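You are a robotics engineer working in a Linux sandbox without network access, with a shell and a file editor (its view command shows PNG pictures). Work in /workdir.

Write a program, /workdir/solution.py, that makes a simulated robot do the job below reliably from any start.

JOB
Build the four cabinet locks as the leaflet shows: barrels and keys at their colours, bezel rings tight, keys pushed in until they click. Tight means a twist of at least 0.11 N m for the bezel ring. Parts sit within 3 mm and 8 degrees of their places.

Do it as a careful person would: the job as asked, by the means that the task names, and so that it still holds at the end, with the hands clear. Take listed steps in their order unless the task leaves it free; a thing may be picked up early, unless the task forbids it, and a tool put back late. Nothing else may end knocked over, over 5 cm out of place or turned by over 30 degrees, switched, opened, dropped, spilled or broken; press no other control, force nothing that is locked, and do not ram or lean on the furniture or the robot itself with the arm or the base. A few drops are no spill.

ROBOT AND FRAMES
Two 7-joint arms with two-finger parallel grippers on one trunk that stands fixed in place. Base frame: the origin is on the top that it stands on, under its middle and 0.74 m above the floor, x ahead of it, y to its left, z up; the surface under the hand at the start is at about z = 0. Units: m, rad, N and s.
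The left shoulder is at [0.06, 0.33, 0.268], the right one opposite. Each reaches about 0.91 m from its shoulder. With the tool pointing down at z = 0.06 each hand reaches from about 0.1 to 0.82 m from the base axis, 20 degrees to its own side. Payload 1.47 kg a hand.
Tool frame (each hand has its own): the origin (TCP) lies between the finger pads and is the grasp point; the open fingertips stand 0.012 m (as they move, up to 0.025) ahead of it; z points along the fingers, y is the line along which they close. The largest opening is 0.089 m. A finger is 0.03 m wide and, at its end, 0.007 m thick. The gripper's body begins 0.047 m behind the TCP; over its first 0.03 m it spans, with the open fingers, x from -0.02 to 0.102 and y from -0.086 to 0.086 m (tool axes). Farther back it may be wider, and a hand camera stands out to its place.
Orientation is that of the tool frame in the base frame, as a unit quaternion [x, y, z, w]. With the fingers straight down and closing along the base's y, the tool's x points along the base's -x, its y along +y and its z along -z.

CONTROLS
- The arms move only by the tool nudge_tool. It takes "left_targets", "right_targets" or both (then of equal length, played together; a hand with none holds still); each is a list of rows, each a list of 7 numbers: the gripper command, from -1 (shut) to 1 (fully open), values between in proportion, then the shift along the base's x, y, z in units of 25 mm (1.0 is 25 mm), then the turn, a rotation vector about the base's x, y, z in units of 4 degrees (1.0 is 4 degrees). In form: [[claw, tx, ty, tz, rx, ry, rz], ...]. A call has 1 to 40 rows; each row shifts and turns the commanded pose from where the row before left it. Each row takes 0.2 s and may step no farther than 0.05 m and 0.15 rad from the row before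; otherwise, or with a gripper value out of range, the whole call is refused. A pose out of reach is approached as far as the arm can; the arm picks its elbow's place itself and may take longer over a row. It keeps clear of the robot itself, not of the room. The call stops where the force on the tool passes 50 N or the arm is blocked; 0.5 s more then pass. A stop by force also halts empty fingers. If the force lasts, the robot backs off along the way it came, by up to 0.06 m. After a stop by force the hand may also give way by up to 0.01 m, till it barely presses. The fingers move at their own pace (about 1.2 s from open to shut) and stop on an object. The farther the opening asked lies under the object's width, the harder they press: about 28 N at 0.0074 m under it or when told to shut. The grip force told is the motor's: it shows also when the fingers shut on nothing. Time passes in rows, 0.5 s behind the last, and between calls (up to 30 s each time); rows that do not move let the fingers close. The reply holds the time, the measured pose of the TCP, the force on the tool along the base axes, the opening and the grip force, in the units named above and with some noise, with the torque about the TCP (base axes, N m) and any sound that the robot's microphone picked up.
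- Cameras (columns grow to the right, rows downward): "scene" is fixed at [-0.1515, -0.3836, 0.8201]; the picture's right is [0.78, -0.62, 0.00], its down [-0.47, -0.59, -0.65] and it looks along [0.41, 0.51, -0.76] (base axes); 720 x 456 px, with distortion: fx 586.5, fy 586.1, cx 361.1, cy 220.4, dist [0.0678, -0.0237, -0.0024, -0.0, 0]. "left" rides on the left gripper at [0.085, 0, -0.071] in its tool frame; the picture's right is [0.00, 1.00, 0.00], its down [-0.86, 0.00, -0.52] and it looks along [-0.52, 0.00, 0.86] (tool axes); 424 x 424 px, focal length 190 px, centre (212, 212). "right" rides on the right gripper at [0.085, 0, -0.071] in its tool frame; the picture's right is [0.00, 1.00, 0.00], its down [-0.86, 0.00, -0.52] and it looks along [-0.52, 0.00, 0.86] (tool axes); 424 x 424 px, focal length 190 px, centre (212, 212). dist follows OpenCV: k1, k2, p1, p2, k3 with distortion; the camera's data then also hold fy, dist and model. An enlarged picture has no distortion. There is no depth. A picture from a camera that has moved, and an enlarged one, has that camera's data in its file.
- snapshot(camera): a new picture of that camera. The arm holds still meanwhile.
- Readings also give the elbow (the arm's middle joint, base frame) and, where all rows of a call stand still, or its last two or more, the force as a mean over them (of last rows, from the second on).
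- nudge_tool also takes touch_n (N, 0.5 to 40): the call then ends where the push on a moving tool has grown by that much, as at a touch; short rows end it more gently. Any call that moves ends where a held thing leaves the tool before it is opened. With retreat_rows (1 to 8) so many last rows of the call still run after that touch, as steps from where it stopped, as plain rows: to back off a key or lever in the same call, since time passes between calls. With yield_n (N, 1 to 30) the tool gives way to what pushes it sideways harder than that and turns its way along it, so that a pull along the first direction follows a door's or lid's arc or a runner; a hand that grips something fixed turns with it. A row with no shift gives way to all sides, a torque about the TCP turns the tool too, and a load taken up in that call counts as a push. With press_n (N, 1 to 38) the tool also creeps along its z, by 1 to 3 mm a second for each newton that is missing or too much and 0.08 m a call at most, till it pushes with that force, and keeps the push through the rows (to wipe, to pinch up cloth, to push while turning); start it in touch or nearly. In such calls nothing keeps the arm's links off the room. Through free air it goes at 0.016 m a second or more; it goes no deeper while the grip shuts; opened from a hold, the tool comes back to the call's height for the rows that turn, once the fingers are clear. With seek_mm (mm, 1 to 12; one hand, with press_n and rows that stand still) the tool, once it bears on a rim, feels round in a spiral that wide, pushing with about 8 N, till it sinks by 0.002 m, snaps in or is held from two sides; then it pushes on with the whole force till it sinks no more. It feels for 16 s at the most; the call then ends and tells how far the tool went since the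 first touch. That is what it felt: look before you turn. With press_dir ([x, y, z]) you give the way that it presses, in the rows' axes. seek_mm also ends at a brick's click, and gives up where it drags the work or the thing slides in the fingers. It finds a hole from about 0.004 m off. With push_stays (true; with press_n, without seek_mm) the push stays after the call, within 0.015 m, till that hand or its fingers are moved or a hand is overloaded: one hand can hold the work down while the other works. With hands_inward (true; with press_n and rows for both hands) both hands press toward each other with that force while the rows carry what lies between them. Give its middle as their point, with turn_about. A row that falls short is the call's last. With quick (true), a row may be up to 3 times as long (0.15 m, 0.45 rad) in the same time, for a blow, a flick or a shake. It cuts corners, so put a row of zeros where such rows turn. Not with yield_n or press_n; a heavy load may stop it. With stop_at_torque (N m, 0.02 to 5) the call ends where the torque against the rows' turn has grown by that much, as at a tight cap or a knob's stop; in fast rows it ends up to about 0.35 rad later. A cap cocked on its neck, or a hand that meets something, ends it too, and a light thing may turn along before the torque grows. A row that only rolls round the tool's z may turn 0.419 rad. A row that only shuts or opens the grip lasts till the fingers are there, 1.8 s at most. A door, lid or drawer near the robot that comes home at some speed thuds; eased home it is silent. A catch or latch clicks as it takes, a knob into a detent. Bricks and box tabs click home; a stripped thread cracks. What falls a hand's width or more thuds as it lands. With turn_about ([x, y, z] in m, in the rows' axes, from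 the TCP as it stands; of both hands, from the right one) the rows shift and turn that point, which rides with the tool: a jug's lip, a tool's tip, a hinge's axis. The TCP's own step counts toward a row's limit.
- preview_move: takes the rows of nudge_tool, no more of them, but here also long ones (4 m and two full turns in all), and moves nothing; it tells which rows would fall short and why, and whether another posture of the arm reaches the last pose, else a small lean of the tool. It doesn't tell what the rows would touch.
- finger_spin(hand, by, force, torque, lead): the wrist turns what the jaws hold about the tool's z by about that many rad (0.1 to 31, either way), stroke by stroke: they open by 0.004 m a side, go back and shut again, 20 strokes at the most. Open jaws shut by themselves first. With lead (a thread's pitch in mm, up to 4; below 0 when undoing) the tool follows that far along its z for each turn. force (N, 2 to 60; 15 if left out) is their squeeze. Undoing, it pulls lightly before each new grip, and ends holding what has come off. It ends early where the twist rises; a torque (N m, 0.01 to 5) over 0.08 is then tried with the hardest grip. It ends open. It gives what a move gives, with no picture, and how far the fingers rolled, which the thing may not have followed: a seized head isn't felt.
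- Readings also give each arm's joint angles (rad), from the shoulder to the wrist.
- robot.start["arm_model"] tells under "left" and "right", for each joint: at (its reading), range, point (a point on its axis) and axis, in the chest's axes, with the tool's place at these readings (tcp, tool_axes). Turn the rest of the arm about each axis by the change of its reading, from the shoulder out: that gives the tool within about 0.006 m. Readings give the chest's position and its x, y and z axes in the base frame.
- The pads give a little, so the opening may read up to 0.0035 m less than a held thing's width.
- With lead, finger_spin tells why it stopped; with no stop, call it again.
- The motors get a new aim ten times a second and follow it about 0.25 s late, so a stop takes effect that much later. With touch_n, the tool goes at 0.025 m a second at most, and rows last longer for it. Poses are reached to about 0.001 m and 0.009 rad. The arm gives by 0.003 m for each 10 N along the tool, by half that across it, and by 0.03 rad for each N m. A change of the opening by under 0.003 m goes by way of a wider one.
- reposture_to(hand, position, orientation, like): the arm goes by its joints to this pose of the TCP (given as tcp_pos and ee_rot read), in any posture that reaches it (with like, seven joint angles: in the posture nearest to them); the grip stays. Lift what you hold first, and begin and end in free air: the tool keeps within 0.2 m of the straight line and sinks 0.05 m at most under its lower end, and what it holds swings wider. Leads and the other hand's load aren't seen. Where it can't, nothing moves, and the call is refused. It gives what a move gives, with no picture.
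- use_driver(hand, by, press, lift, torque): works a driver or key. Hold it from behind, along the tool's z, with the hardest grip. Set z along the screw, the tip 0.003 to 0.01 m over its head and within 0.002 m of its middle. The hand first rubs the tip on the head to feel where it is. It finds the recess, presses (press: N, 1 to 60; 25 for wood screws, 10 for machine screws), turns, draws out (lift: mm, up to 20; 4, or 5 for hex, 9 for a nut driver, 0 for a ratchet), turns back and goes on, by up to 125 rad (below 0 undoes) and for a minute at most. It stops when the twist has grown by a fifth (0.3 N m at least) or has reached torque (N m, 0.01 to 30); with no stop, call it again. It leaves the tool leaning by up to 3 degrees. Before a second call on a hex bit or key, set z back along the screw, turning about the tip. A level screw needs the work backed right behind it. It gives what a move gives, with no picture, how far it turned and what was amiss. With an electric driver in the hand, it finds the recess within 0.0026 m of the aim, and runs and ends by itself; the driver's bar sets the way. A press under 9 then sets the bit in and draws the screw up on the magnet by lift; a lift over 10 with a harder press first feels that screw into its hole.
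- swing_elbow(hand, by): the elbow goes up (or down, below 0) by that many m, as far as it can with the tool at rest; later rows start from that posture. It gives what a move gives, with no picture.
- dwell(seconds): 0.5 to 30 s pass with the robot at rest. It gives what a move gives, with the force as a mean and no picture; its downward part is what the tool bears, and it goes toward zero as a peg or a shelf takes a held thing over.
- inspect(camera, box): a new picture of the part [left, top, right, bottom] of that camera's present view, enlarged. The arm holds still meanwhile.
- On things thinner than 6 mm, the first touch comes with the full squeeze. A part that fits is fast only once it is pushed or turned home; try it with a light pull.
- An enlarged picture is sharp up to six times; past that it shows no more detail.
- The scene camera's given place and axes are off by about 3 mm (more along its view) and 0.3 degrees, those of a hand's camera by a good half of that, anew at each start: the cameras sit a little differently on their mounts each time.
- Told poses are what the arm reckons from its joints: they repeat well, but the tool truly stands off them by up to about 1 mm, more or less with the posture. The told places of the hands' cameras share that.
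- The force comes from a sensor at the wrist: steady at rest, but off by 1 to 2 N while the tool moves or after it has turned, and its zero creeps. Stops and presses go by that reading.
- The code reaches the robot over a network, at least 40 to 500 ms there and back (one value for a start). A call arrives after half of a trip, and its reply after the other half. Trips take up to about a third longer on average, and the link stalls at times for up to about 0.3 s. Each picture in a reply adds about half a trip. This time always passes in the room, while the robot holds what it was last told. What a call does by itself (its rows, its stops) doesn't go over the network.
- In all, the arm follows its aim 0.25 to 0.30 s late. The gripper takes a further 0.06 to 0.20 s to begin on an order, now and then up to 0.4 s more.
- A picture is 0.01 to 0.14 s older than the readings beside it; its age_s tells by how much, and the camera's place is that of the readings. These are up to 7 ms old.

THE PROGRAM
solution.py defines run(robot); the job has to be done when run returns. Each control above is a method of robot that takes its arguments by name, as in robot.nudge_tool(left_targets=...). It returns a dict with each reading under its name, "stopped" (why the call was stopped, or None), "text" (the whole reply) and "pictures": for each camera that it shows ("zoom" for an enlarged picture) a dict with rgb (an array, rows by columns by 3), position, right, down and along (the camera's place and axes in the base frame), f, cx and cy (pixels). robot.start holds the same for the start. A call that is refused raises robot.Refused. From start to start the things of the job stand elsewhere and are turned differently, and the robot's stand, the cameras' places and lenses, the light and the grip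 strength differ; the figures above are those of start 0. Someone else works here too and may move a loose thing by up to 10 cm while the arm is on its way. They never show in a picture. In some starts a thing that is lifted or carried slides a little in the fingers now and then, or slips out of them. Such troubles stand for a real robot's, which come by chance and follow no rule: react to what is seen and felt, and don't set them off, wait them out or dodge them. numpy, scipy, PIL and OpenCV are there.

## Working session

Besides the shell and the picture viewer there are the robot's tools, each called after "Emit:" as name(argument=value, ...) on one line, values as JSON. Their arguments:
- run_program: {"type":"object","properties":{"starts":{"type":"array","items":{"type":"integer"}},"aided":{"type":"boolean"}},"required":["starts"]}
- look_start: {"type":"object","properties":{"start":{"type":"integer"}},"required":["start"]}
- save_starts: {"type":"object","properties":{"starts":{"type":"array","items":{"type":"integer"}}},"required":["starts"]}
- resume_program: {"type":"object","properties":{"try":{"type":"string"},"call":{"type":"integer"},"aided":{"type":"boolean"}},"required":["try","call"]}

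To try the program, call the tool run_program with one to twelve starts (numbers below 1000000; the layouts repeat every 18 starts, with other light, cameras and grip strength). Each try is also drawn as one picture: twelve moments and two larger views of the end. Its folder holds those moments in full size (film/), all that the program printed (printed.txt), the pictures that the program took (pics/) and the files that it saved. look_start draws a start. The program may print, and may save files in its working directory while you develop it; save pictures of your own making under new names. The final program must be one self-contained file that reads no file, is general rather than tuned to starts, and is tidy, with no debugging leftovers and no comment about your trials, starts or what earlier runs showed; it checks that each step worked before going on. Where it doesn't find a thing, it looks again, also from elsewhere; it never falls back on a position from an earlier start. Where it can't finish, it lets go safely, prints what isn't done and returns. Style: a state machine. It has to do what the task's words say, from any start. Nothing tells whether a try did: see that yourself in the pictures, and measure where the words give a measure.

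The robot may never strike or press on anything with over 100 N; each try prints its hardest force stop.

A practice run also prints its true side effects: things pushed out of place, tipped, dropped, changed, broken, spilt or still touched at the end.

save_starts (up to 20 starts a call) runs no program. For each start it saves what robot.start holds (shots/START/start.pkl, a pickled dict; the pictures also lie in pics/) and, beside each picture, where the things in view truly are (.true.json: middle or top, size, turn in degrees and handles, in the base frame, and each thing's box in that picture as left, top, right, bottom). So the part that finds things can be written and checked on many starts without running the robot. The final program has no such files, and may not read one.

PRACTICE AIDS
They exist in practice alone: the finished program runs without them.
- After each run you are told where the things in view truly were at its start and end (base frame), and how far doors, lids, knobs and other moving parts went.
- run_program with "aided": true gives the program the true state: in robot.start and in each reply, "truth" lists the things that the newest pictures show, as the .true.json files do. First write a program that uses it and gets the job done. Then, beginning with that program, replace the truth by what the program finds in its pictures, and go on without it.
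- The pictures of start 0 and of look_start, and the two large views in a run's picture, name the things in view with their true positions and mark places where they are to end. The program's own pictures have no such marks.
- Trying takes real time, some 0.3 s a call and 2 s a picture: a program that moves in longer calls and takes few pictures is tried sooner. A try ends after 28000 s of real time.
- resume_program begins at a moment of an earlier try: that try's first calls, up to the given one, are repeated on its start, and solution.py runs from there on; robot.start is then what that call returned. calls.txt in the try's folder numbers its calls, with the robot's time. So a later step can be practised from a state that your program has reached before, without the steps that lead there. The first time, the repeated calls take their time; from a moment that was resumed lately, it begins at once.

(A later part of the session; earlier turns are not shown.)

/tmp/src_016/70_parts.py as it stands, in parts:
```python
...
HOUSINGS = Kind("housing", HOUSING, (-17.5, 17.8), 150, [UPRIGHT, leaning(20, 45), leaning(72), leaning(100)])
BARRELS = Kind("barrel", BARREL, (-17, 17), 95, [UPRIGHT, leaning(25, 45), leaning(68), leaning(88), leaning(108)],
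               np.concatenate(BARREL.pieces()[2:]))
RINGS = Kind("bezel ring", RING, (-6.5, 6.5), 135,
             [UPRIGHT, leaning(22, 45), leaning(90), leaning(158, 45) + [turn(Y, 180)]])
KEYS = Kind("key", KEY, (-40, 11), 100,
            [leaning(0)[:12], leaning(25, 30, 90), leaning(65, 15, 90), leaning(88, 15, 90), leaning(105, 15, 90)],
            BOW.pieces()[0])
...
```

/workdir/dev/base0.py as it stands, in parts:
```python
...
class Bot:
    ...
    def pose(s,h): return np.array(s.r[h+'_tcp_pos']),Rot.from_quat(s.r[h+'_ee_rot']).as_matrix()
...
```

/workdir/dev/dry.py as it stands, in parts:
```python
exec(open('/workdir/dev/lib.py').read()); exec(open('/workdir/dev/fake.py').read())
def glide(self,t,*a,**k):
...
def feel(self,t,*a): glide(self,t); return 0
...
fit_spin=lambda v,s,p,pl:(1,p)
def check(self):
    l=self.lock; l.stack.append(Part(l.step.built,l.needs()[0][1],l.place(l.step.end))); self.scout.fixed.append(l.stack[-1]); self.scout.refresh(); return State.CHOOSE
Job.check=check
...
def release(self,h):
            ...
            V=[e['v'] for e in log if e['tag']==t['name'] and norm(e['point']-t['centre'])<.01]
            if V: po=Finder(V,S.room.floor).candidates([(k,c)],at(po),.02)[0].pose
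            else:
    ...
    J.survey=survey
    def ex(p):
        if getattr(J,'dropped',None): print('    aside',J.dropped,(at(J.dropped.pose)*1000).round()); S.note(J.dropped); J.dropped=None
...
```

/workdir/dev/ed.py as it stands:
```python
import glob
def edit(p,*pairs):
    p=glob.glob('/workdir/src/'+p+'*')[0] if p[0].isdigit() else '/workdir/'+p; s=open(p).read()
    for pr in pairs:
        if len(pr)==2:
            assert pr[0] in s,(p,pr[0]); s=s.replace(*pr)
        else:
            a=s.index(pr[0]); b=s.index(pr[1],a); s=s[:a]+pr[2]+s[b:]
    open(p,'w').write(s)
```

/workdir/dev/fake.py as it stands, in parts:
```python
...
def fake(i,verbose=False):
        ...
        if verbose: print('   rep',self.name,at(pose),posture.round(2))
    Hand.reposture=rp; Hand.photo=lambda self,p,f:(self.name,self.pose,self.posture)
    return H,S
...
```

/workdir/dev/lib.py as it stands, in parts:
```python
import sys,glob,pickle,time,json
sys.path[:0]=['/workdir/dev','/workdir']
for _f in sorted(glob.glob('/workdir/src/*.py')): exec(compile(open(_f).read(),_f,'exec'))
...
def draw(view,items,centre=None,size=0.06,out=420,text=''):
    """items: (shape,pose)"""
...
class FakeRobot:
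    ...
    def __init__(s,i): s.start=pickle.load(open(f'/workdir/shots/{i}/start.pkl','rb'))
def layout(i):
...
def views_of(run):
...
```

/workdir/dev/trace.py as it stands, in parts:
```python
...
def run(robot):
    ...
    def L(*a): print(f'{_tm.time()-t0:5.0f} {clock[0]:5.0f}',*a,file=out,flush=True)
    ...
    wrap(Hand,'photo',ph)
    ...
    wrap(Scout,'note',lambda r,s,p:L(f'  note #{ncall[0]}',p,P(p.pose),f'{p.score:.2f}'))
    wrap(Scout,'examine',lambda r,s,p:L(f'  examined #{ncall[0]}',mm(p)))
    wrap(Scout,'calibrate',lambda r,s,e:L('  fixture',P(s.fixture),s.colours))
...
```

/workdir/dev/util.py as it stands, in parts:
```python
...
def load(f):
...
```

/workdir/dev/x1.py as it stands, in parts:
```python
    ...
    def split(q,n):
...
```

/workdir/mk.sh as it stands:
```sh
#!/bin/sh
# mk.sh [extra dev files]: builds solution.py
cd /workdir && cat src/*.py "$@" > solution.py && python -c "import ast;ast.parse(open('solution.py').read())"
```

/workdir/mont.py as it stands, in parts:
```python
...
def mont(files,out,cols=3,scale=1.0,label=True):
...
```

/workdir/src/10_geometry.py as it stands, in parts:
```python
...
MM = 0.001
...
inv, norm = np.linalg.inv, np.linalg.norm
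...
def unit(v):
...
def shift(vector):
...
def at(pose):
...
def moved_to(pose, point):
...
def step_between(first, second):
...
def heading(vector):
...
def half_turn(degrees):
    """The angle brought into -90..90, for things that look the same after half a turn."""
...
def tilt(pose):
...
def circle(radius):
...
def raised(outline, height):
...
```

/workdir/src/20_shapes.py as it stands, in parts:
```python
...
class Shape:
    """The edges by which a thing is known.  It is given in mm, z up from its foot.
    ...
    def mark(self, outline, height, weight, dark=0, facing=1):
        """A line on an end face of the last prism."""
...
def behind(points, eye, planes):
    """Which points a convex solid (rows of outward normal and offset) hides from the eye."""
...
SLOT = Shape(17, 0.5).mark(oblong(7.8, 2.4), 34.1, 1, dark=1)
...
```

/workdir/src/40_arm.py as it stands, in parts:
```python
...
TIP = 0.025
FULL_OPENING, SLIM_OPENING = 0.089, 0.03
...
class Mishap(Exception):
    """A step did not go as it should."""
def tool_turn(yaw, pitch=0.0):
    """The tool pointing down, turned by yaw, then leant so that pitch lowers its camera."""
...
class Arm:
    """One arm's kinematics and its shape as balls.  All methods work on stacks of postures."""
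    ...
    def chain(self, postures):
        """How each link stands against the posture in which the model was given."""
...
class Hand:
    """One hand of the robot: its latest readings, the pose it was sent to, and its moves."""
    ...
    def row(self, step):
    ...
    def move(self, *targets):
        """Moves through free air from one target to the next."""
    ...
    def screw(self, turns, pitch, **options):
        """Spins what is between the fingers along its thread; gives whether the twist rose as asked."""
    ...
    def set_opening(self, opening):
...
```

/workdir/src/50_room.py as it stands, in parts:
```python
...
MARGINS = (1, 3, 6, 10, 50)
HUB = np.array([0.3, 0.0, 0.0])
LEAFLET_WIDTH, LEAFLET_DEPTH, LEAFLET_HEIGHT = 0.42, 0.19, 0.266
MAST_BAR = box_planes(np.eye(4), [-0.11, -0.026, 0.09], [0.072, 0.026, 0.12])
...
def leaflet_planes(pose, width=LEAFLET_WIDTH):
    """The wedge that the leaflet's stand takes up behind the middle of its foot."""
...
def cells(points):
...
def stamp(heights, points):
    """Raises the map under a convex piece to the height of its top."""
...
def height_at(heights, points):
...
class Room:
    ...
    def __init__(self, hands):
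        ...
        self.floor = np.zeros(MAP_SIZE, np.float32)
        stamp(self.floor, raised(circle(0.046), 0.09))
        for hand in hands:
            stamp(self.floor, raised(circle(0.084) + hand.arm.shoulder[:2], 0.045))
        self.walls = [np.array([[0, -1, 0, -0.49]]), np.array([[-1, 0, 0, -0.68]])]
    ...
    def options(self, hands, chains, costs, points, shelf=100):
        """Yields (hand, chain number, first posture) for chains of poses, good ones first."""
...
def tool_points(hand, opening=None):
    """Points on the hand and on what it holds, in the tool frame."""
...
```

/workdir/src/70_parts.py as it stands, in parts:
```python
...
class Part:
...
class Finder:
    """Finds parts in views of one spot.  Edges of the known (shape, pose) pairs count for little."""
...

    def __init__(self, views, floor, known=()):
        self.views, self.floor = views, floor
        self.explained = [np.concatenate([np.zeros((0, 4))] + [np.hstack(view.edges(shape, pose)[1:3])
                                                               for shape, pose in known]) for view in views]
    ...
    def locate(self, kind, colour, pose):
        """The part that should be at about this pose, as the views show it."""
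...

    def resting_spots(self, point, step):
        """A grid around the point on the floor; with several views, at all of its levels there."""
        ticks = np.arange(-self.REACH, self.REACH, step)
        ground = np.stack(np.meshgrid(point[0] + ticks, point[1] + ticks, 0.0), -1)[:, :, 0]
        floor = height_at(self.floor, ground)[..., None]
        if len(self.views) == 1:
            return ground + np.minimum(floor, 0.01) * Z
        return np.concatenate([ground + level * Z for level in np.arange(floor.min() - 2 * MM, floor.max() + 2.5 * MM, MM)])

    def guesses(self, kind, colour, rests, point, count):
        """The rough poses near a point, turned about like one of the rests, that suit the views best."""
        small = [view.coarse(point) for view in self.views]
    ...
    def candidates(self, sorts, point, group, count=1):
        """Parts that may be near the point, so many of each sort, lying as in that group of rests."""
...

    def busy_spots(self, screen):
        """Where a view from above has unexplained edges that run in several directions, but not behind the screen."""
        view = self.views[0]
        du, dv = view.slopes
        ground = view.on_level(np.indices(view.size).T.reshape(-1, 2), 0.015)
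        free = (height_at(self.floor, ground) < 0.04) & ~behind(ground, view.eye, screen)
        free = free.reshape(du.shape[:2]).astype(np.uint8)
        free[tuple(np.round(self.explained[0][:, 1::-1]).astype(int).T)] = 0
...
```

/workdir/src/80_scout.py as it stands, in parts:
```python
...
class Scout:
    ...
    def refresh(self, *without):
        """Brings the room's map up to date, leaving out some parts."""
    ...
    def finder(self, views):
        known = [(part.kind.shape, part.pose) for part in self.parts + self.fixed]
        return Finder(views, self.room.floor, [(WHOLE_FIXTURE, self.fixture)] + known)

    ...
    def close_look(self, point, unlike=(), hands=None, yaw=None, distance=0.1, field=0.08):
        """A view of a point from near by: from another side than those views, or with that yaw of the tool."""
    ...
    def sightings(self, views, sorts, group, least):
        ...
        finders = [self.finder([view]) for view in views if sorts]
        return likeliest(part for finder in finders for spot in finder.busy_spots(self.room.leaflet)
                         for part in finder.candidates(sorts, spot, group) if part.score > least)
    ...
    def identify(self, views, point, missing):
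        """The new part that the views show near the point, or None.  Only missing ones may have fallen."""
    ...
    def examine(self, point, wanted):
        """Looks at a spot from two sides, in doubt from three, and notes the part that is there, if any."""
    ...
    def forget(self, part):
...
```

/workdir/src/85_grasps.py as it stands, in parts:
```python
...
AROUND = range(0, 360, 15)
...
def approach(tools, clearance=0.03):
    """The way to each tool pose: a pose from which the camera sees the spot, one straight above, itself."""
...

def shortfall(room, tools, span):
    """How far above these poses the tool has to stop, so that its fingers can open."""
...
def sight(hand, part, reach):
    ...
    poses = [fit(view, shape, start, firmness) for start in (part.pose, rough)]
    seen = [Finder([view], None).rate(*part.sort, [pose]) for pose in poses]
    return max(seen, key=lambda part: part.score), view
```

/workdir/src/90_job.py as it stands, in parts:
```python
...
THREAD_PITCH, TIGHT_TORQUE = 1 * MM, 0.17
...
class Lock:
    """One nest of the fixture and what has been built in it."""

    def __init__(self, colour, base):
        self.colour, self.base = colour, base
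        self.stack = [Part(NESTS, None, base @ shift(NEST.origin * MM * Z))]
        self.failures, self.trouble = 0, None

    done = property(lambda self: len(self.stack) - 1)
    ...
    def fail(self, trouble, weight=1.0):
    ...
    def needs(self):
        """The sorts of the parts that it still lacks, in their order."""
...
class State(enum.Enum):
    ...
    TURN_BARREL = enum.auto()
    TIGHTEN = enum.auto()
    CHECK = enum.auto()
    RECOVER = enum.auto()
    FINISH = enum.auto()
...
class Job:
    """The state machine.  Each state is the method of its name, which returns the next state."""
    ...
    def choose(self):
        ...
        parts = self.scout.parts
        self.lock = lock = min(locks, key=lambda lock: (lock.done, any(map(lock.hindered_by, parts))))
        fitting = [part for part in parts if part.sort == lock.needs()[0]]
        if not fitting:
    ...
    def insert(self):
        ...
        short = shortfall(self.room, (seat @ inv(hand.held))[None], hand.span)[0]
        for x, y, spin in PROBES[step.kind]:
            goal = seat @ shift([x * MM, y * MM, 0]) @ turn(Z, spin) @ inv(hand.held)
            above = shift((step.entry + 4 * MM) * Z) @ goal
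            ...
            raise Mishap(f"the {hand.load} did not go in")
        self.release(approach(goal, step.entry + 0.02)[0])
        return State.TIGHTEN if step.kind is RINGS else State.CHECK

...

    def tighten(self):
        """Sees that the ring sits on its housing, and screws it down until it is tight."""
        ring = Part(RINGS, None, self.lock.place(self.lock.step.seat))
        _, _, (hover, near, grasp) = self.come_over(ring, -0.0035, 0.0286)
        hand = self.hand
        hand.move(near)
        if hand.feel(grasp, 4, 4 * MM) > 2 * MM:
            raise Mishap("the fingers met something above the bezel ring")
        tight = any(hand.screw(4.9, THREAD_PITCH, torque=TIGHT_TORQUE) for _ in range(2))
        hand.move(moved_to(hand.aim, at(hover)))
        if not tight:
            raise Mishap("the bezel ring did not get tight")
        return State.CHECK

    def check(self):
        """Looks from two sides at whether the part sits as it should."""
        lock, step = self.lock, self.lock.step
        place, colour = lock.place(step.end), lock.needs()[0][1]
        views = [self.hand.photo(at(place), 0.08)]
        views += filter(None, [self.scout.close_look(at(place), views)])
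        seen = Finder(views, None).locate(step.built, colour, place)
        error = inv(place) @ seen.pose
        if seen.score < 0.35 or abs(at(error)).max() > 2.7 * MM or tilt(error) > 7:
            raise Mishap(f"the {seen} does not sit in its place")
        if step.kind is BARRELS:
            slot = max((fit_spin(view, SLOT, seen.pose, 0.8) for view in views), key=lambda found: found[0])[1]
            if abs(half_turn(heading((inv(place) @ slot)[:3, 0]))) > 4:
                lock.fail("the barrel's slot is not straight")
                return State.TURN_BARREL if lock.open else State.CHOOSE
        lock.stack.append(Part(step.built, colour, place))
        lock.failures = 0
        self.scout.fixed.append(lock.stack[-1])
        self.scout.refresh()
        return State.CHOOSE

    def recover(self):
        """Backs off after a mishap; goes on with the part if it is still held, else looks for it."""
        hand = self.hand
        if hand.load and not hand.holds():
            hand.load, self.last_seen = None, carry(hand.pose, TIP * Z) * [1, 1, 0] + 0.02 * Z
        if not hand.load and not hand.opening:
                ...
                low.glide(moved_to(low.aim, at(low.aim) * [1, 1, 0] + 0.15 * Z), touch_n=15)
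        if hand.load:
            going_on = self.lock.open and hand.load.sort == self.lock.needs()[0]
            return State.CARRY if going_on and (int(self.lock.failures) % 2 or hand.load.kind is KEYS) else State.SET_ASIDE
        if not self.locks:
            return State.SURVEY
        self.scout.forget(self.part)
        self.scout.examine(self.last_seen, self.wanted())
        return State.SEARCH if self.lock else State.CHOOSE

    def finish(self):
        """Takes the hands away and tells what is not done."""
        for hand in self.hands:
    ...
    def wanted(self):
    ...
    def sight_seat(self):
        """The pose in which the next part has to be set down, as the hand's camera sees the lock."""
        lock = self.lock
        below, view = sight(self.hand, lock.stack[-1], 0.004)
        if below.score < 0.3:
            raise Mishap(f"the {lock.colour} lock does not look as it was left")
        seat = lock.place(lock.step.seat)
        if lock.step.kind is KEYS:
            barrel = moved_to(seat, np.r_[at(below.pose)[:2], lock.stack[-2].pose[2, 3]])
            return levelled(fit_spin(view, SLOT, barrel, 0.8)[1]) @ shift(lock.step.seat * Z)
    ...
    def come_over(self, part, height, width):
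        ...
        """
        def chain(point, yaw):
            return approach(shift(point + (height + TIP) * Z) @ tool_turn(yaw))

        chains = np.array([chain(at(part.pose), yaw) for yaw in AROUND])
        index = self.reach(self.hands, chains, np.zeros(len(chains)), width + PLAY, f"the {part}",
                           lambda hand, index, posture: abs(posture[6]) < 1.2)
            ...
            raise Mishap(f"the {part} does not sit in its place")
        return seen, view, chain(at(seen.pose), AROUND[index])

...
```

```bash
cd /workdir && cp -r src /tmp/src_ctx5 && cat > /tmp/ed1.py <<'EOF'
import sys; sys.path.insert(0,'/workdir/dev')
from ed import edit
edit('50',('''        stamp(self.floor, raised(circle(0.046), 0.09))
''','''        stamp(self.floor, raised(circle(0.046), 0.09))
        self.floor[:cells(BENCH_EDGE * X)[0]] += 0.045
'''),('HUB = np.array([0.3, 0.0, 0.0])\n','HUB, BENCH_EDGE = np.array([0.3, 0.0, 0.0]), -0.03\n'))
edit('70',('''    def __init__(self, views, floor, known=()):
        self.views, self.floor = views, floor
''','''    def __init__(self, views, room=None, known=()):
        self.views, self.room = views, room
'''),
('    def resting_spots(','    def guesses(','''    def resting_spots(self, point, step):
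        """A grid around the point on the floor; with several views, at every level of what stands there."""
        ticks = np.arange(-self.REACH, self.REACH, step)
        ground = np.stack(np.meshgrid(point[0] + ticks, point[1] + ticks, 0.0), -1)[:, :, 0]
        floor, top = height_at(self.room.floor, ground)[..., None], height_at(self.room.heights[0], ground).max()
        if len(self.views) == 1:
            return ground + np.minimum(floor, 0.01) * Z
        levels = np.arange(floor.min() - 2 * MM, min(top, 0.052) + 2.5 * MM, MM)
        return np.concatenate([ground + level * Z for level in levels])

'''),
('''    def busy_spots(self, screen):
        """Where a view from above has unexplained edges that run in several directions, but not behind the screen."""
        view = self.views[0]
''','''    def busy_spots(self):
        """Where a view from above has unexplained edges on the bench that run in several directions."""
        view, room = self.views[0], self.room
'''),
('''        free = (height_at(self.floor, ground) < 0.04) & ~behind(ground, view.eye, screen)
''','''        free = height_at(room.floor, ground) < 0.04
        for screen in [room.leaflet, MAST_BAR] + room.walls:
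            free &= ~behind(ground, view.eye, screen)
'''))
edit('80',('Finder(views, self.room.floor,','Finder(views, self.room,'),('finder.busy_spots(self.room.leaflet)','finder.busy_spots()'))
edit('85',('Finder([view], None)','Finder([view])'))
edit('90',
('''    """One nest of the fixture and what has been built in it."""
''','''    """One nest of the fixture and what has been built in it.

    pending: the height of a part that is in the lock but has not passed its check, else None;
    fast: whether that part has been tightened or has clicked, where it has to.
    """
'''),
('''        self.failures, self.trouble = 0, None
''','''        self.pending, self.fast, self.failures, self.trouble = None, False, 0, None
'''),
('''    TIGHTEN = enum.auto()
''','''    TIGHTEN = enum.auto()
    PRESS_HOME = enum.auto()
'''),
('''        self.lock = lock = min(locks, key=lambda lock: (lock.done, any(map(lock.hindered_by, parts))))
''','''        self.lock = lock = min(locks, key=lambda lock: (not lock.pending, lock.done, any(map(lock.hindered_by, parts))))
        if lock.pending:
            return State.CHECK
'''),
('''        for x, y, spin in PROBES[step.kind]:
''','''        lock.pending, lock.fast = step.seat, step.kind in (HOUSINGS, BARRELS)
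        for x, y, spin in PROBES[step.kind]:
'''),
('''        self.release(approach(goal, step.entry + 0.02)[0])
''','''        lock.fast |= step.kind is KEYS and "snap" in hand.text
        self.release(approach(goal, step.entry + 0.02)[0])
'''),
('    def tighten(self):','    def recover(self):','''    def tighten(self):
        """Screws the ring down until it is tight; one that got tight too early is first backed off."""
        lock = self.lock
        _, _, (hover, near, grasp) = self.come_over(Part(RINGS, None, lock.place(lock.pending)), -0.0035, 0.0286)
        hand = self.hand
        hand.move(near)
        if hand.feel(grasp, 4, 4 * MM) > 2 * MM:
            raise Mishap("the fingers met something above the bezel ring")
        if lock.fast:
            hand.screw(-1, THREAD_PITCH)
        lock.fast = any(hand.screw(4.9, THREAD_PITCH, torque=TIGHT_TORQUE) for _ in range(2))
        hand.move(moved_to(hand.aim, at(hover)))
        return State.CHECK

    def press_home(self):
        """Pushes the part that stands in the lock home with the shut fingertips."""
        lock, step = self.lock, self.lock.step
        chains = ways_down(at(lock.place(step.end + step.kind.top - 4 * MM)))
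        hover, near, goal = chains[self.reach(self.hands, chains, np.zeros(len(chains)), SLIM_OPENING, "the lock")]
        hand = self.hand
        hand.set_opening(0)
        hand.move(near)
        lock.fast = hand.feel(goal, step.force) < 6 * MM
        self.release(hover)
        return State.CHECK

    def check(self):
        """Looks from two sides at whether the part sits as it should, and has it mended if not."""
        lock, step = self.lock, self.lock.step
        place, views = lock.place(step.end), []
        for _ in range(2):
            views += filter(None, [self.scout.close_look(at(place), views)])
        if not views:
            raise Mishap("no camera can be brought over the lock")
        seen = Finder(views).locate(step.built, lock.needs()[0][1], place)
        error = inv(place) @ seen.pose
        if seen.score < 0.42 or norm(at(error)[:2]) > 3 * MM or tilt(error) > 8:
            lock.pending, self.last_seen = None, at(place)
            raise Mishap(f"the {seen} does not sit in its place")
        lock.pending, remedy = seen.pose[2, 3], None
        if error[2, 3] > 2.3 * MM or not lock.fast:
            remedy = State.TIGHTEN if step.kind is RINGS else State.PRESS_HOME
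        elif step.kind is BARRELS:
            slot = max((fit_spin(view, SLOT, seen.pose, 0.8) for view in views), key=lambda found: found[0])[1]
            remedy = State.TURN_BARREL if abs(half_turn(heading((inv(place) @ slot)[:3, 0]))) > 4 else None
        if remedy:
            lock.fail(f"the {seen} is in, but not as it should be")
            return remedy if lock.open else State.CHOOSE
        lock.stack.append(Part(*seen.sort, place))
        lock.pending, lock.failures = None, 0
        self.scout.fixed.append(lock.stack[-1])
        self.scout.refresh()
        return State.CHOOSE

'''),
('''        if hand.load:
            going_on = self.lock.open and hand.load.sort == self.lock.needs()[0]
            return State.CARRY if going_on and (int(self.lock.failures) % 2 or hand.load.kind is KEYS) else State.SET_ASIDE
        if not self.locks:
            return State.SURVEY
        self.scout.forget(self.part)
        self.scout.examine(self.last_seen, self.wanted())
        return State.SEARCH if self.lock else State.CHOOSE
''','''        if hand.load:
            if not lock.open or hand.load.sort != lock.needs()[0]:
                return State.SET_ASIDE
            lock.pending = None
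            return State.CARRY if int(lock.failures) % 2 or hand.load.kind is KEYS else State.SET_ASIDE
        if not lock or lock.pending:
            return State.CHOOSE if self.locks else State.SURVEY
        self.scout.forget(self.part)
        self.scout.examine(self.last_seen, self.wanted())
        return State.SEARCH
'''),
('''else looks for it."""
        hand = self.hand
''','''else looks for it."""
        hand, lock = self.hand, self.lock
'''),
('''        if below.score < 0.3:
''','''        if below.score < 0.3:
            if lock.done and lock.failures > 1:
                self.scout.fixed.remove(lock.stack.pop())
                lock.pending, lock.fast = lock.step.end, True
'''),
('''        """The pose in which the next part has to be set down, as the hand's camera sees the lock."""
''','''        """The pose in which the next part has to be set down, as the hand's camera sees the lock.

        If the lock keeps looking wrong, its last part has to be checked again.
        """
'''),
('''        def chain(point, yaw):
            return approach(shift(point + (height + TIP) * Z) @ tool_turn(yaw))

        chains = np.array([chain(at(part.pose), yaw) for yaw in AROUND])
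''','''        chains = ways_down(at(part.pose) + height * Z)
'''),
('chain(at(seen.pose), AROUND[index])','ways_down(at(seen.pose) + height * Z)[index]'))
edit('85',('def shortfall(','''def ways_down(point):
    """For each yaw of the tool, the approach that brings the fingertips straight down to the point."""
    return approach(np.array([shift(point + TIP * Z) @ tool_turn(yaw) for yaw in AROUND]))


def shortfall('''))
edit('dev/trace.py',("lambda r,s,p:L(f'  examined","lambda r,s,p,w:L(f'  examined"))
edit('dev/fake.py',("    Hand.reposture=rp;","    Hand.can_follow=lambda s,p:True; Hand.reposture=rp;"))
edit('dev/dry.py',("    def ex(p):","    def ex(p,w):"),("Finder(V,S.room.floor).candidates([(k,c)],at(po),.02)[0].pose","S.identify(V[:2],at(po),[(k,c)]).pose"),("l.stack.append(","l.pending=None; l.stack.append("))
EOF
python /tmp/ed1.py && ./mk.sh && cat dev/lib.py | head -60 && timeout 500 python dev/dry.py 8 2
```

```text
import sys,glob,pickle,time,json
sys.path[:0]=['/workdir/dev','/workdir']
for _f in sorted(glob.glob('/workdir/src/*.py')): exec(compile(open(_f).read(),_f,'exec'))
from mont import mont
np.set_printoptions(precision=4,suppress=True,linewidth=200)
def mkview(p,mount=np.eye(4)):
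    c=np.eye(4); c[:3]=np.array([p[k] for k in('right','down','along','position')]).T
    return View(p['rgb'],c@mount,p['f'],(p['cx'],p['cy']))
def loadpic(f):
    f=f[:-4] if f.endswith('.png') else f
    d=json.load(open(f+'.json')); d['rgb']=cv2.imread(f+'.png')[:,:,::-1].copy(); return d
def draw(view,items,centre=None,size=0.06,out=420,text=''):
    """items: (shape,pose)"""
    if centre is None: c=view.size/2-.5; half=view.size[0]/2
    else: c=view.project(centre); half=size/2/view.grain(centre)
    s=out/2/half; M=np.array([[s,0,out/2-s*c[0]],[0,s,out/2-s*c[1]]])
    im=cv2.warpAffine(view.rgb[:,:,::-1].astype(np.float32),M,(out,out),flags=cv2.INTER_CUBIC).clip(0,255)
    im=(255*(im/max(im.max(),1))**.75).astype(np.uint8).copy()
    for k,(sh,po) in enumerate(items):
        for u in view.edges(sh,po)[1]:
            u=M@[*u,1]; cv2.circle(im,(int(u[0]*16),int(u[1]*16)),12,[(0,0,255),(0,255,0),(255,0,255),(0,255,255)][k%4],-1,cv2.LINE_AA,4)
    cv2.putText(im,text,(3,14),0,.5,(0,255,255)); return im
def tune(make,params,cases,firm,rounds=3,step=0.15,fixed=()):
    """cases: list of [views,pose]; maximises support over dims"""
    def total(p,keep=False):
        sh=make(**p); s=[]
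        for c in cases:
            po=fit(c[0],sh,c[2] if len(c)>2 else c[1],firm,(0.8,0.5),start=c[1]); s.append(support(c[0],sh,po))
            if keep: c[1]=po
        return np.mean(s)
    for r in range(rounds):
        for k in params:
            if k in fixed: continue
            d=np.array([-2,-1,0,1,2])*step; v=[total({**params,k:params[k]+x}) for x in d]
            a,b,_=np.polyfit(d,v,2); params[k]=round(float(params[k]+(np.clip(-b/2/a,d[0],d[-1]) if a<0 else d[np.argmax(v)])),2)
        print(round(total(params,True),3),params,flush=True)
    return params
class FakeRobot:
    class Refused(Exception): pass
    def __init__(s,i): s.start=pickle.load(open(f'/workdir/shots/{i}/start.pkl','rb'))
def layout(i):
    T=[]
    for c in ('scene','left','right'):
        d=json.load(open(f'/workdir/shots/{i}/pics/000_{c}.true.json')); d=d if isinstance(d,list) else d[[k for k in d if isinstance(d[k],list)][0]]
        for t in d:
            if not any(u['name']==t['name'] and u['centre']==t['centre'] for u in T): T.append(t)
    return T
RUNS=(38,40,43,44,45,48,49,50,52)
def load10(n):
    truth,log,sk,F=pickle.load(open(f'/workdir/runs/010_start{n}/log.pkl','rb'))
    for e in log: e['v']=View(e['rgb'],e['told']@sk[e['hand']],e['f'],e['c'],e['screens'])
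    for h in HANDS:
        g=np.median([e['v'].tones(carry(F,np.array([[x,y,10] for x in(-12,0,12,22) for y in(-56,0,56)])*MM)) for e in log if e['tag']=='calib' and e['hand']==h],(0,1))
        for e in log:
            if e['hand']==h: e['v'].grey=g
    return truth,log,F
def kind_of(name):
    k=[k for k in (HOUSINGS,BARRELS,RINGS,KEYS) if k.name in name]; return (k[0],name.split()[0] if k[0].paint is not None else None) if k else (None,None)
def floor_of(F):
    fl=np.zeros(MAP_SIZE,np.float32); x,y,_=at(F)
8
    yellow barrel [98. 46. 17.] tilt 0 right tooltilt 15 pitch 15 [ 3.8  0.  29.2] 0.014400000000000001 1.0s
    bezel ring [226. 237.  15.] tilt 0 left tooltilt 15 pitch 15 [ 1.2  0.  24.3] 0.0286 0.8s
    bezel ring [254. 296.  15.] tilt 0 left tooltilt 15 pitch 15 [ 1.2  0.  24.3] 0.0286 0.9s
    MISHAP no hand can reach the bezel ring
    aside bezel ring [246.  21.  48.]
    MISHAP no hand can reach the bezel ring
    green key [ 195. -216.   48.] tilt 0 left tooltilt 15 pitch 15 [ 1.8  0.  17.8] 0.006200000000000001 0.3s
Not done: the blue lock lacks its bezel ring, key (the bezel ring was not found).
   [4, 4, 4, 2] 37 moves 11s
2
    housing [327.   1.  14.] tilt 99 right tooltilt 24 pitch -75 [ 1.4  0.  19.6] 0.028 1.1s
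    aside housing [ 430. -140.   17.]
    green key [ 195. -216.   48.] tilt 0 left tooltilt 15 pitch 15 [ 1.8  0.  17.8] 0.006200000000000001 0.3s
   [4, 4, 4, 4] 47 moves 14s
```

```bash
cd /workdir && cat > /tmp/f1.py <<'EOF'
exec(open('/workdir/dev/lib.py').read()); exec(open('/workdir/dev/fake.py').read())
for t in layout(8): print(t['name'],t['centre'],t['tilt'])
H,S=fake(8); print([h.arm.shoulder for h in H], H[0].arm.limits)
for i in range(18):
    r=FakeRobot(i); print(i, Arm(r.start,'left').shoulder, [(t['name'],t['centre'][:2]) for t in layout(i) if min(norm((np.array(t['centre'])-h.arm.shoulder)[:2]) for h in H)<.17 or norm(t['centre'][:2])<.13])
EOF
timeout 200 python /tmp/f1.py; grep -n "ring" runs/013_start80/trace.txt | head -20
```

```text
lock housing [0.367, 0.103, 0.018] 0
red barrel [0.293, -0.142, 0.025] 0
lock housing [0.148, 0.159, 0.018] 0
yellow barrel [0.098, 0.046, 0.017] 0
lock housing [0.193, -0.087, 0.018] 0
green barrel [0.332, -0.16, 0.025] 0
lock housing [0.304, -0.028, 0.018] 0
blue barrel [0.228, -0.178, 0.025] 0
bezel ring [0.139, 0.388, 0.007] 0
red key [0.249, -0.216, 0.033] 1
bezel ring [0.226, 0.237, 0.015] 0
yellow key [0.357, -0.216, 0.033] 1
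bezel ring [0.254, 0.296, 0.015] 0
green key [0.195, -0.216, 0.033] 1
bezel ring [0.383, 0.221, 0.012] 27
blue key [0.303, -0.216, 0.033] 1
[array([0.0601, 0.33  , 0.2681]), array([ 0.0601, -0.33  ,  0.2681])] [[-3.0543  3.0543]
 [-2.0246  2.0595]
 [-3.0543  3.0543]
 [-0.0524  3.1591]
 [-3.0543  3.0543]
 [-1.6581  3.1067]
 [-3.0543  3.0543]]
0 [0.0601 0.3299 0.268 ] [('bezel ring', [0.216, 0.306])]
1 [0.06   0.33   0.2682] []
2 [0.0598 0.33   0.268 ] [('lock housing', [0.127, -0.01])]
3 [0.06   0.3299 0.2681] [('bezel ring', [0.072, 0.098])]
4 [0.06   0.3298 0.268 ] []
5 [0.06   0.3302 0.2678] [('lock housing', [0.107, 0.195])]
6 [0.0599 0.3301 0.2679] [('lock housing', [0.098, 0.204])]
7 [0.0601 0.33   0.268 ] [('lock housing', [0.076, -0.071])]
8 [0.0601 0.33   0.2681] [('yellow barrel', [0.098, 0.046]), ('bezel ring', [0.139, 0.388])]
9 [0.06  0.33  0.268] [('bezel ring', [0.157, 0.225])]
10 [0.06   0.3297 0.268 ] [('lock housing', [0.125, 0.244]), ('bezel ring', [0.18, 0.255])]
11 [0.0601 0.33   0.2679] []
12 [0.0599 0.3301 0.2679] [('lock housing', [0.078, 0.015]), ('lock housing', [0.077, 0.217])]
13 [0.0599 0.33   0.268 ] [('bezel ring', [0.061, 0.215])]
14 [0.0601 0.3299 0.2679] [('blue barrel', [0.175, -0.239]), ('bezel ring', [0.164, 0.231])]
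15 [0.0602 0.33   0.268 ] [('yellow barrel', [0.083, -0.217]), ('lock housing', [0.021, 0.224]), ('green key', [0.195, -0.266])]
16 [0.0599 0.3299 0.2681] [('bezel ring', [0.121, 0.193])]
17 [0.0597 0.3301 0.268 ] [('bezel ring', [0.123, 0.261])]
3:  168   108   note #59 bezel ring [383.2, 221.0, 12.9] tilt 26.4 yaw -56.9 0.93
6:  183   119   note #65 bezel ring [138.9, 388.7, 6.5] tilt 0.0 yaw -26.5 0.83
8:  193   128   note #69 bezel ring [253.8, 296.5, 14.5] tilt 0.0 yaw 44.8 0.92
10:  202   134   note #73 bezel ring [226.7, 238.0, 14.5] tilt 0.0 yaw -16.2 0.91
198:  785   504 PICK #329 red bezel ring
200:  791   510   sight #332 bezel ring [-0.7, 0.5, 0.0] 0.90
203:  798   516 CARRY #337 red bezel ring
205:  801   518 INSERT #339 red bezel ring
210:  811   524 TIGHTEN #346 red bezel ring
211:  814   526   sight #349 bezel ring [0.2, -0.5, 0.0] 0.88
215:  909   603 CHECK #353 red bezel ring
216:  913   606   check #356 bezel ring [0.2, 0.1, 0.4] tilt 1.5 yaw -1.9 0.87
217:  913   606 PICK #356 yellow bezel ring
219:  918   610   sight #359 bezel ring [-0.4, 0.2, 0.1] 0.85
222:  926   617 CARRY #364 yellow bezel ring
224:  930   619 INSERT #366 yellow bezel ring
229:  940   625 TIGHTEN #373 yellow bezel ring
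230:  943   627   sight #376 bezel ring [0.2, 0.1, 0.0] 0.83
235: 1064   720 CHECK #381 yellow bezel ring
236: 1068   723   check #384 bezel ring [0.0, -0.4, 0.3] tilt 1.8 yaw -0.9 0.86
```

View /workdir/shots/8/pics/000_scene.png

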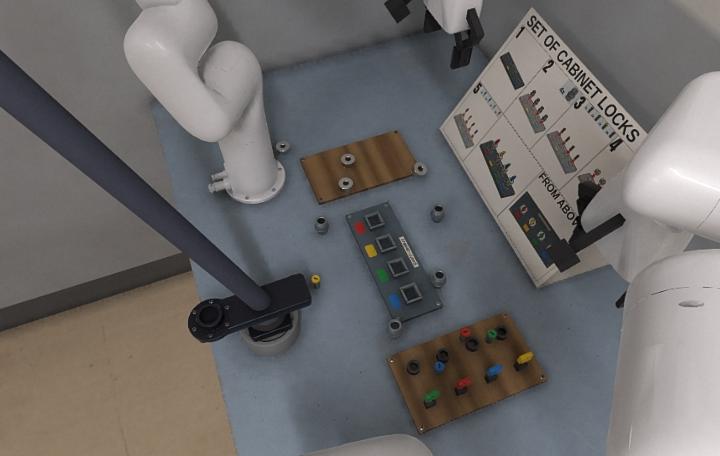

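```bash
cd /workdir && sed -n '237,300p' runs/013_start80/trace.txt | cut -c1-230; cat > /tmp/f2.py <<'EOF'
exec(open('/workdir/dev/lib.py').read())
V=views_of('013_start80') if 'views_of' in globals() else None
import inspect as I
print(open('/workdir/dev/lib.py').read().split('def floor_of')[1])
EOF
timeout 100 python /tmp/f2.py
```

```text
 1068   723 PICK #384 green bezel ring
 1070   726   grasp left [258.8, 295.1, 38.3] tilt 165.0 yaw -15.2 held [1.2, 0.0, 24.3] tilt 165.0 yaw -60.9 q [0.19, -0.48, 0.0, 2.83, -0.02, 1.05, -0.05]
 1072   727   sight #387 bezel ring [-1.1, 0.1, 0.0] 0.87
 1074   730   feel #389 left -0.6 off [-0.1, 0.0] F [0.2, -0.1, 0.2] w 37.7
 1075   732   shut 28.4 F [-0.1, -0.1, 0.5]
 1079   734 CARRY #392 green bezel ring
 1080   734   load #393 [-0.5, -0.4, -0.1] swing 0.5 False
 1083   736 INSERT #394 green bezel ring
 1083   736   load #395 [-0.3, 0.1, -0.1] swing 0.1 False
 1085   736   sight #396 green barrel [-0.1, 0.1, 0.0] 0.74
 1089   739   ! 398 nudge_tool stopped in row 7 (left hand): the force on the tool changed by as much as was asked; the commanded pose now lies on the row's line, as far along as the tool got 
 1089   739   feel #398 left 3.1 off [-0.4, -0.2] F [0.0, 0.1, 0.4] w 28.4
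 1092   742 TIGHTEN #401 green bezel ring
 1096   744   sight #404 bezel ring [0.0, -0.6, 0.0] 0.85
 1098   748   feel #406 left -0.5 off [0.0, 0.3] F [-0.1, 0.1, 0.0] w 37.7
 1176   812   spin fingers rolled: 18.326 | strokes: 7 -2.67 [0.2453, 0.0204, 0.0655]
 1204   834   ! 408 finger_spin the twist at the wrist rose to the torque asked for 
 1204   834   spin fingers rolled: 0.349 | strokes: 2 | stopped: the twist at the wrist rose to the torque asked for -0.133 [0.2454, 0.0204, 0.0651]
 1206   836 CHECK #409 green bezel ring
 1210   838   check #412 bezel ring [-0.1, -0.1, 0.5] tilt 1.7 yaw 0.6 0.83
 1210   838 PICK #412 blue bezel ring
 1216   842   grasp left [138.7, 388.7, 30.7] tilt 150.0 yaw 33.5 held [12.2, -0.0, 20.9] tilt 150.0 yaw 63.4 q [-0.59, -0.52, -0.02, 2.91, -0.02, 1.28, -0.01]
 1218   843   sight #415 bezel ring [-1.1, -0.9, 0.0] 0.83
 1219   845   landed off [8.7, 5.4, 10.5]
 1221   847   feel #417 left 10.3 off [8.3, 5.4] F [0.1, -0.1, 0.0] w 37.7
 1221   847 MISHAP the fingers met something above the bezel ring
 1221   847 RECOVER #417 blue bezel ring
 1228   854   REFUSED reposture_to it found no way there; nothing moved
 1228   854   REFUSED reposture_to it found no way there; nothing moved
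 1236   860   note #426 bezel ring [138.6, 388.6, 6.5] tilt 0.0 yaw 14.5 0.92
 1236   860   examined #426 [138.9, 388.7, 6.5]
 1236   860 SEARCH #426 blue bezel ring
 1236   860 PICK #426 blue bezel ring
 1240   864   grasp left [147.0, 383.7, 28.2] tilt 120.0 yaw 149.5 held [-13.9, -0.0, 19.2] tilt 120.0 yaw 116.6 q [0.23, 0.64, 0.05, 2.27, 2.89, -1.28, -0.03]
 1240   864   sight #428 bezel ring [-0.2, 0.4, 0.0] 0.86
 1241   865   landed off [27.3, -16.6, 21.7]
 1243   867   feel #430 left 21.0 off [28.4, -17.1] F [0.0, -0.2, -0.2] w 37.7
 1243   867 MISHAP the fingers met something above the bezel ring
 1243   867 RECOVER #430 blue bezel ring
 1249   871   REFUSED reposture_to it found no way there; nothing moved
 1257   878   REFUSED reposture_to it found no way there; nothing moved
 1262   881   note #439 bezel ring [139.0, 388.7, 6.5] tilt 0.0 yaw -41.1 0.88
 1262   881   examined #439 [138.6, 388.6, 6.5]
 1262   881 SEARCH #439 blue bezel ring
 1262   881 PICK #439 blue bezel ring
 1272   889   grasp left [138.9, 388.7, 30.7] tilt 150.0 yaw 33.9 held [12.3, -0.0, 20.9] tilt 150.0 yaw 76.9 q [-0.59, -0.53, -0.02, 2.91, -0.02, 1.28, -0.0]
 1273   889   sight #442 bezel ring [-1.3, -0.8, 0.0] 0.84
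 1274   890   landed off [8.1, 5.4, 10.6]
 1276   892   feel #444 left 10.7 off [7.8, 5.0] F [-0.1, 0.0, 0.1] w 37.7
 1276   892 MISHAP the fingers met something above the bezel ring
 1276   892 RECOVER #444 blue bezel ring
 1282   898   REFUSED reposture_to it found no way there; nothing moved
 1282   898   REFUSED reposture_to it found no way there; nothing moved
 1288   904   note #453 bezel ring [138.8, 388.7, 6.5] tilt 0.0 yaw 20.1 0.94
 1288   904   examined #453 [139.0, 388.7, 6.5]
 1288   904 SEARCH #453 blue bezel ring
 1288   904 PICK #453 blue bezel ring
 1291   907   grasp left [148.8, 384.1, 28.9] tilt 120.0 yaw 155.1 held [-13.9, -0.0, 20.7] tilt 120.0 yaw 116.6 q [0.17, 0.65, 0.02, 2.24, 2.92, -1.3, -0.05]
 1292   907   sight #455 bezel ring [-0.7, 0.1, 0.0] 0.86
 1293   908   landed off [25.8, -11.2, 17.9]
 1294   911   feel #457 left 17.9 off [25.2, -11.8] F [0.1, 0.0, -0.2] w 37.7
 1294   911 MISHAP the fingers met something above the bezel ring
 1294   911 RECOVER #457 blue bezel ring
 1299   916   REFUSED reposture_to it found no way there; nothing moved
(F):
    fl=np.zeros(MAP_SIZE,np.float32); x,y,_=at(F)
    for p in [raised(oblong(.228,.128,0,(x+.029,y+s*.235)),.008) for s in(-1,1)]+[carry(F,p) for p in FIXTURE.pieces()]: stamp(fl,p)
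    return fl
ORDER=(HOUSINGS,BARRELS,RINGS,KEYS)
def views_of(run):
    f=open(glob.glob(f'/workdir/runs/{run}*/views.pkl')[0],'rb'); out=[]
    while True:
        try: e=pickle.load(f)
        except EOFError: return out
        e['v']=View(cv2.imdecode(e.pop('jpg'),1),e['cam'],e['f'],e['c'],e['screens'],e['grey']); out.append(e)
```

```bash
cd /workdir && cat > dev/x4.py <<'EOF'


def run(robot):
    out=open('log.txt','w'); L=lambda *a:print(*a,file=out,flush=True)
    job=Job(robot); h=job.hands[0]; room=job.room
    room.walls=[np.array([[0,-1,0,-.64]])]; room.leaflet=leaflet_planes(shift([.47,.108,0]))
    h.set_opening(.0376)
    col=h.arm.shoulder*[1,1,0]; ring=np.array([.1388,.3887,0]); u=unit(ring-col); b=heading(u)
    for pitch,flip,dyaw in [(30,0,0),(20,0,0),(15,0,0),(10,0,0),(40,0,0),(55,0,0),(30,0,15),(30,0,-15),(55,1,0)]:
        T=tool_turn(b+dyaw+180*(1-flip),pitch*(1-2*flip))
        z=.001+.015*np.sin(np.radians(pitch))
        tip=lambda r,dz=0: shift(col+u*r+(z+dz)*Z)@T@shift(-TIP*Z)
        ch=np.array([[tip(.16,.07)]])
        ok=room.reach(room.options([h],ch,np.zeros(1),tool_points(h)),ch)
        L('==',pitch,flip,dyaw,bool(ok),h.posture.round(2))
        if not ok: continue
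        poses=[h.aim,tip(.16)]+[tip(r) for r in np.arange(.15,.079,-.002)]
        t=robot.preview_move(left_targets=[h.row(step_between(*p)) for p in zip(poses,poses[1:])])['text']
        L(t[:700])
        for r in (.098,.102):
            poses=[h.aim,tip(r,.03),tip(r)]
            L('  r',r,robot.preview_move(left_targets=[h.row(step_between(*p)) for p in zip(poses,poses[1:])])['text'][:500])
EOF
./mk.sh dev/x4.py
```

```text
(no output)
```

Emit:
run_program(starts=[80], aided=true)

```text
start 80: the program ran to its end; ended at 16 s after 30 calls; force stops 0; side effects: none; picture: runs/017_start80/film.png
truly, at the start (base frame, m): lock housing middle [0.367, 0.102, 0.018], turned 98.0 degrees; red barrel middle [0.293, -0.142, 0.025], turned 86.0 degrees; lock housing middle [0.148, 0.159, 0.018], turned -90.0 degrees; lock housing middle [0.193, -0.087, 0.018], turned -86.0 degrees; green barrel middle [0.332, -0.16, 0.025], turned -152.0 degrees; lock housing middle [0.304, -0.028, 0.018], turned -109.0 degrees; blue barrel middle [0.228, -0.178, 0.025], turned 157.0 degrees; red key middle [0.249, -0.216, 0.033], turned -90.0 degrees; bezel ring middle [0.226, 0.237, 0.015], turned 117.0 degrees; yellow key middle [0.357, -0.216, 0.033], turned -90.0 degrees; bezel ring middle [0.254, 0.296, 0.015], turned 56.0 degrees; green key middle [0.195, -0.216, 0.033], turned -90.0 degrees; bezel ring middle [0.383, 0.221, 0.012], turned -29.0 degrees; blue key middle [0.303, -0.216, 0.033], turned -90.0 degrees; cabinet lock leaflet middle [0.568, 0.104, 0.133], turned -92.0 degrees
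truly, at the end (base frame, m): lock housing middle [0.367, 0.102, 0.018], turned 98.0 degrees; red barrel middle [0.293, -0.142, 0.025], turned 86.0 degrees; lock housing middle [0.148, 0.159, 0.018], turned -90.0 degrees; lock housing middle [0.193, -0.087, 0.018], turned -86.0 degrees; green barrel middle [0.332, -0.16, 0.025], turned -152.0 degrees; lock housing middle [0.304, -0.028, 0.018], turned -109.0 degrees; blue barrel middle [0.228, -0.178, 0.025], turned 157.0 degrees; red key middle [0.249, -0.216, 0.033], turned -90.0 degrees; bezel ring middle [0.226, 0.237, 0.015], turned 117.0 degrees; yellow key middle [0.357, -0.216, 0.033], turned -90.0 degrees; bezel ring middle [0.254, 0.296, 0.015], turned 56.0 degrees; green key middle [0.195, -0.216, 0.033], turned -90.0 degrees; bezel ring middle [0.383, 0.221, 0.012], turned -29.0 degrees; blue key middle [0.303, -0.216, 0.033], turned -90.0 degrees; grease tin middle [0.276, -0.695, 0.01], turned -90.0 degrees; flat box lid flap middle [0.286, -0.783, 0.002], turned to 0.0 degrees (shut 90.0, open 0.0)
truly, parts that move: flat box lid flap turns from 90 (shut) to 0 (open) degrees: 0 at the start, 0 to 0 on the way, 0 at the end
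```

```bash
cd /workdir && cat runs/017*/log.txt | cut -c1-420
```

```text
== 30 0 0 True [-0.63 -0.35 -0.01  2.78 -0.    1.24  0.  ]
left hand would fall short: row 37 (row 37: the arm would meet the robot's body; short by 0.003 m and 0.0 rad; no clear posture reaches the last pose from here)
  r 0.098 every row is in reach
  r 0.102 every row is in reach
== 20 0 0 True [-0.63 -0.58 -0.01  2.93 -0.01  1.15  0.01]
left hand would fall short: row 35, 36, 37 (row 35: the arm would meet the robot's body; short by 0.005 m and 0.0 rad; no clear posture reaches the last pose from here)
  r 0.098 every row is in reach
  r 0.102 every row is in reach
== 15 0 0 True [-0.63 -0.72 -0.01  3.   -0.01  1.11  0.01]
left hand would fall short: row 29, 30, 31, 32, 33, 34, 35, 36, 37 (row 29: the arm would meet the robot's body; short by 0.004 m and 0.0 rad; no clear posture reaches the last pose from here)
  r 0.098 left hand would fall short: row 1, 2 (row 1: joint 4 at its end (1 is at the shoulder); short by 0.022 m and 0.0 rad; no clear posture reaches the last pose from here; it does with the tool turned by [-0.209, -0.157, 0.07] rad about the base axes)
  r 0.102 every row is in reach
== 10 0 0 True [-0.63 -0.86 -0.02  3.08 -0.01  1.1   0.  ]
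left hand would fall short: row 16, 17, 18, 19, 20, 21, 22, 23, 24, 25, 26, 27, 28, 29, 30, 31, 32, 33, 34, 35, 36, 37 (row 16: joint 4 at its end (1 is at the shoulder); short by 0.004 m and 0.0 rad; no clear posture reaches the last pose from here)
  r 0.098 left hand would fall short: row 1, 2 (row 1: the arm would meet the robot's body; short by 0.017 m and 0.0 rad; no clear posture reaches the last pose from here; it does with the tool turned by [-0.262, 0.035, 0.035] rad about the base axes)
  r 0.102 left hand would fall short: row 1, 2 (row 1: joint 2, 4 at its end (1 is at the shoulder); short by 0.009 m and 0.0 rad; no clear posture reaches the last pose from here; it does with the tool turned by [-0.262, 0.035, 0.035] rad about the base axes)
== 40 0 0 True [-0.62 -0.14 -0.02  2.65 -0.    1.34  0.  ]
every row is in reach
  r 0.098 every row is in reach
  r 0.102 every row is in reach
== 55 0 0 False [-0.62 -0.14 -0.02  2.65 -0.    1.34  0.  ]
== 30 0 15 True [-0.73 -0.36 -0.02  2.79  0.07  1.23  0.11]
every row is in reach
  r 0.098 every row is in reach
  r 0.102 every row is in reach
== 30 0 -15 True [-0.52 -0.37 -0.01  2.8  -0.08  1.23 -0.1 ]
left hand would fall short: row 35, 36, 37 (row 35: the arm would meet the robot's body; short by 0.005 m and 0.0 rad; no clear posture reaches the last pose from here)
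  r 0.098 left hand would fall short: row 2 (row 2: the arm would meet the robot's body; short by 0.026 m and 0.0 rad; another posture of the arm reaches the last pose)
  r 0.102 every row is in reach
== 55 1 0 False [-0.52 -0.37 -0.01  2.8  -0.08  1.23 -0.1 ]
```

```bash
cd /workdir && cat > /tmp/f2.py <<'EOF'
exec(open('/workdir/dev/lib.py').read())
V=views_of('013_start80'); ims=[]
c=np.array([.06,.33,0])
sh=lambda r,z:Shape(0,3).mark(circle(r),z,1)
sel=[e for e in V if norm(e['point'][:2]-[.12,.35])<.08][:6]
for e in sel: ims.append(draw(e['v'],[(sh(63,0),shift(c)),(sh(84,0),shift(c))],out=400,text=str(e['n'])))
mont(ims,'/tmp/a.png',3)
EOF
timeout 100 python /tmp/f2.py
```

```text
(no output)
```

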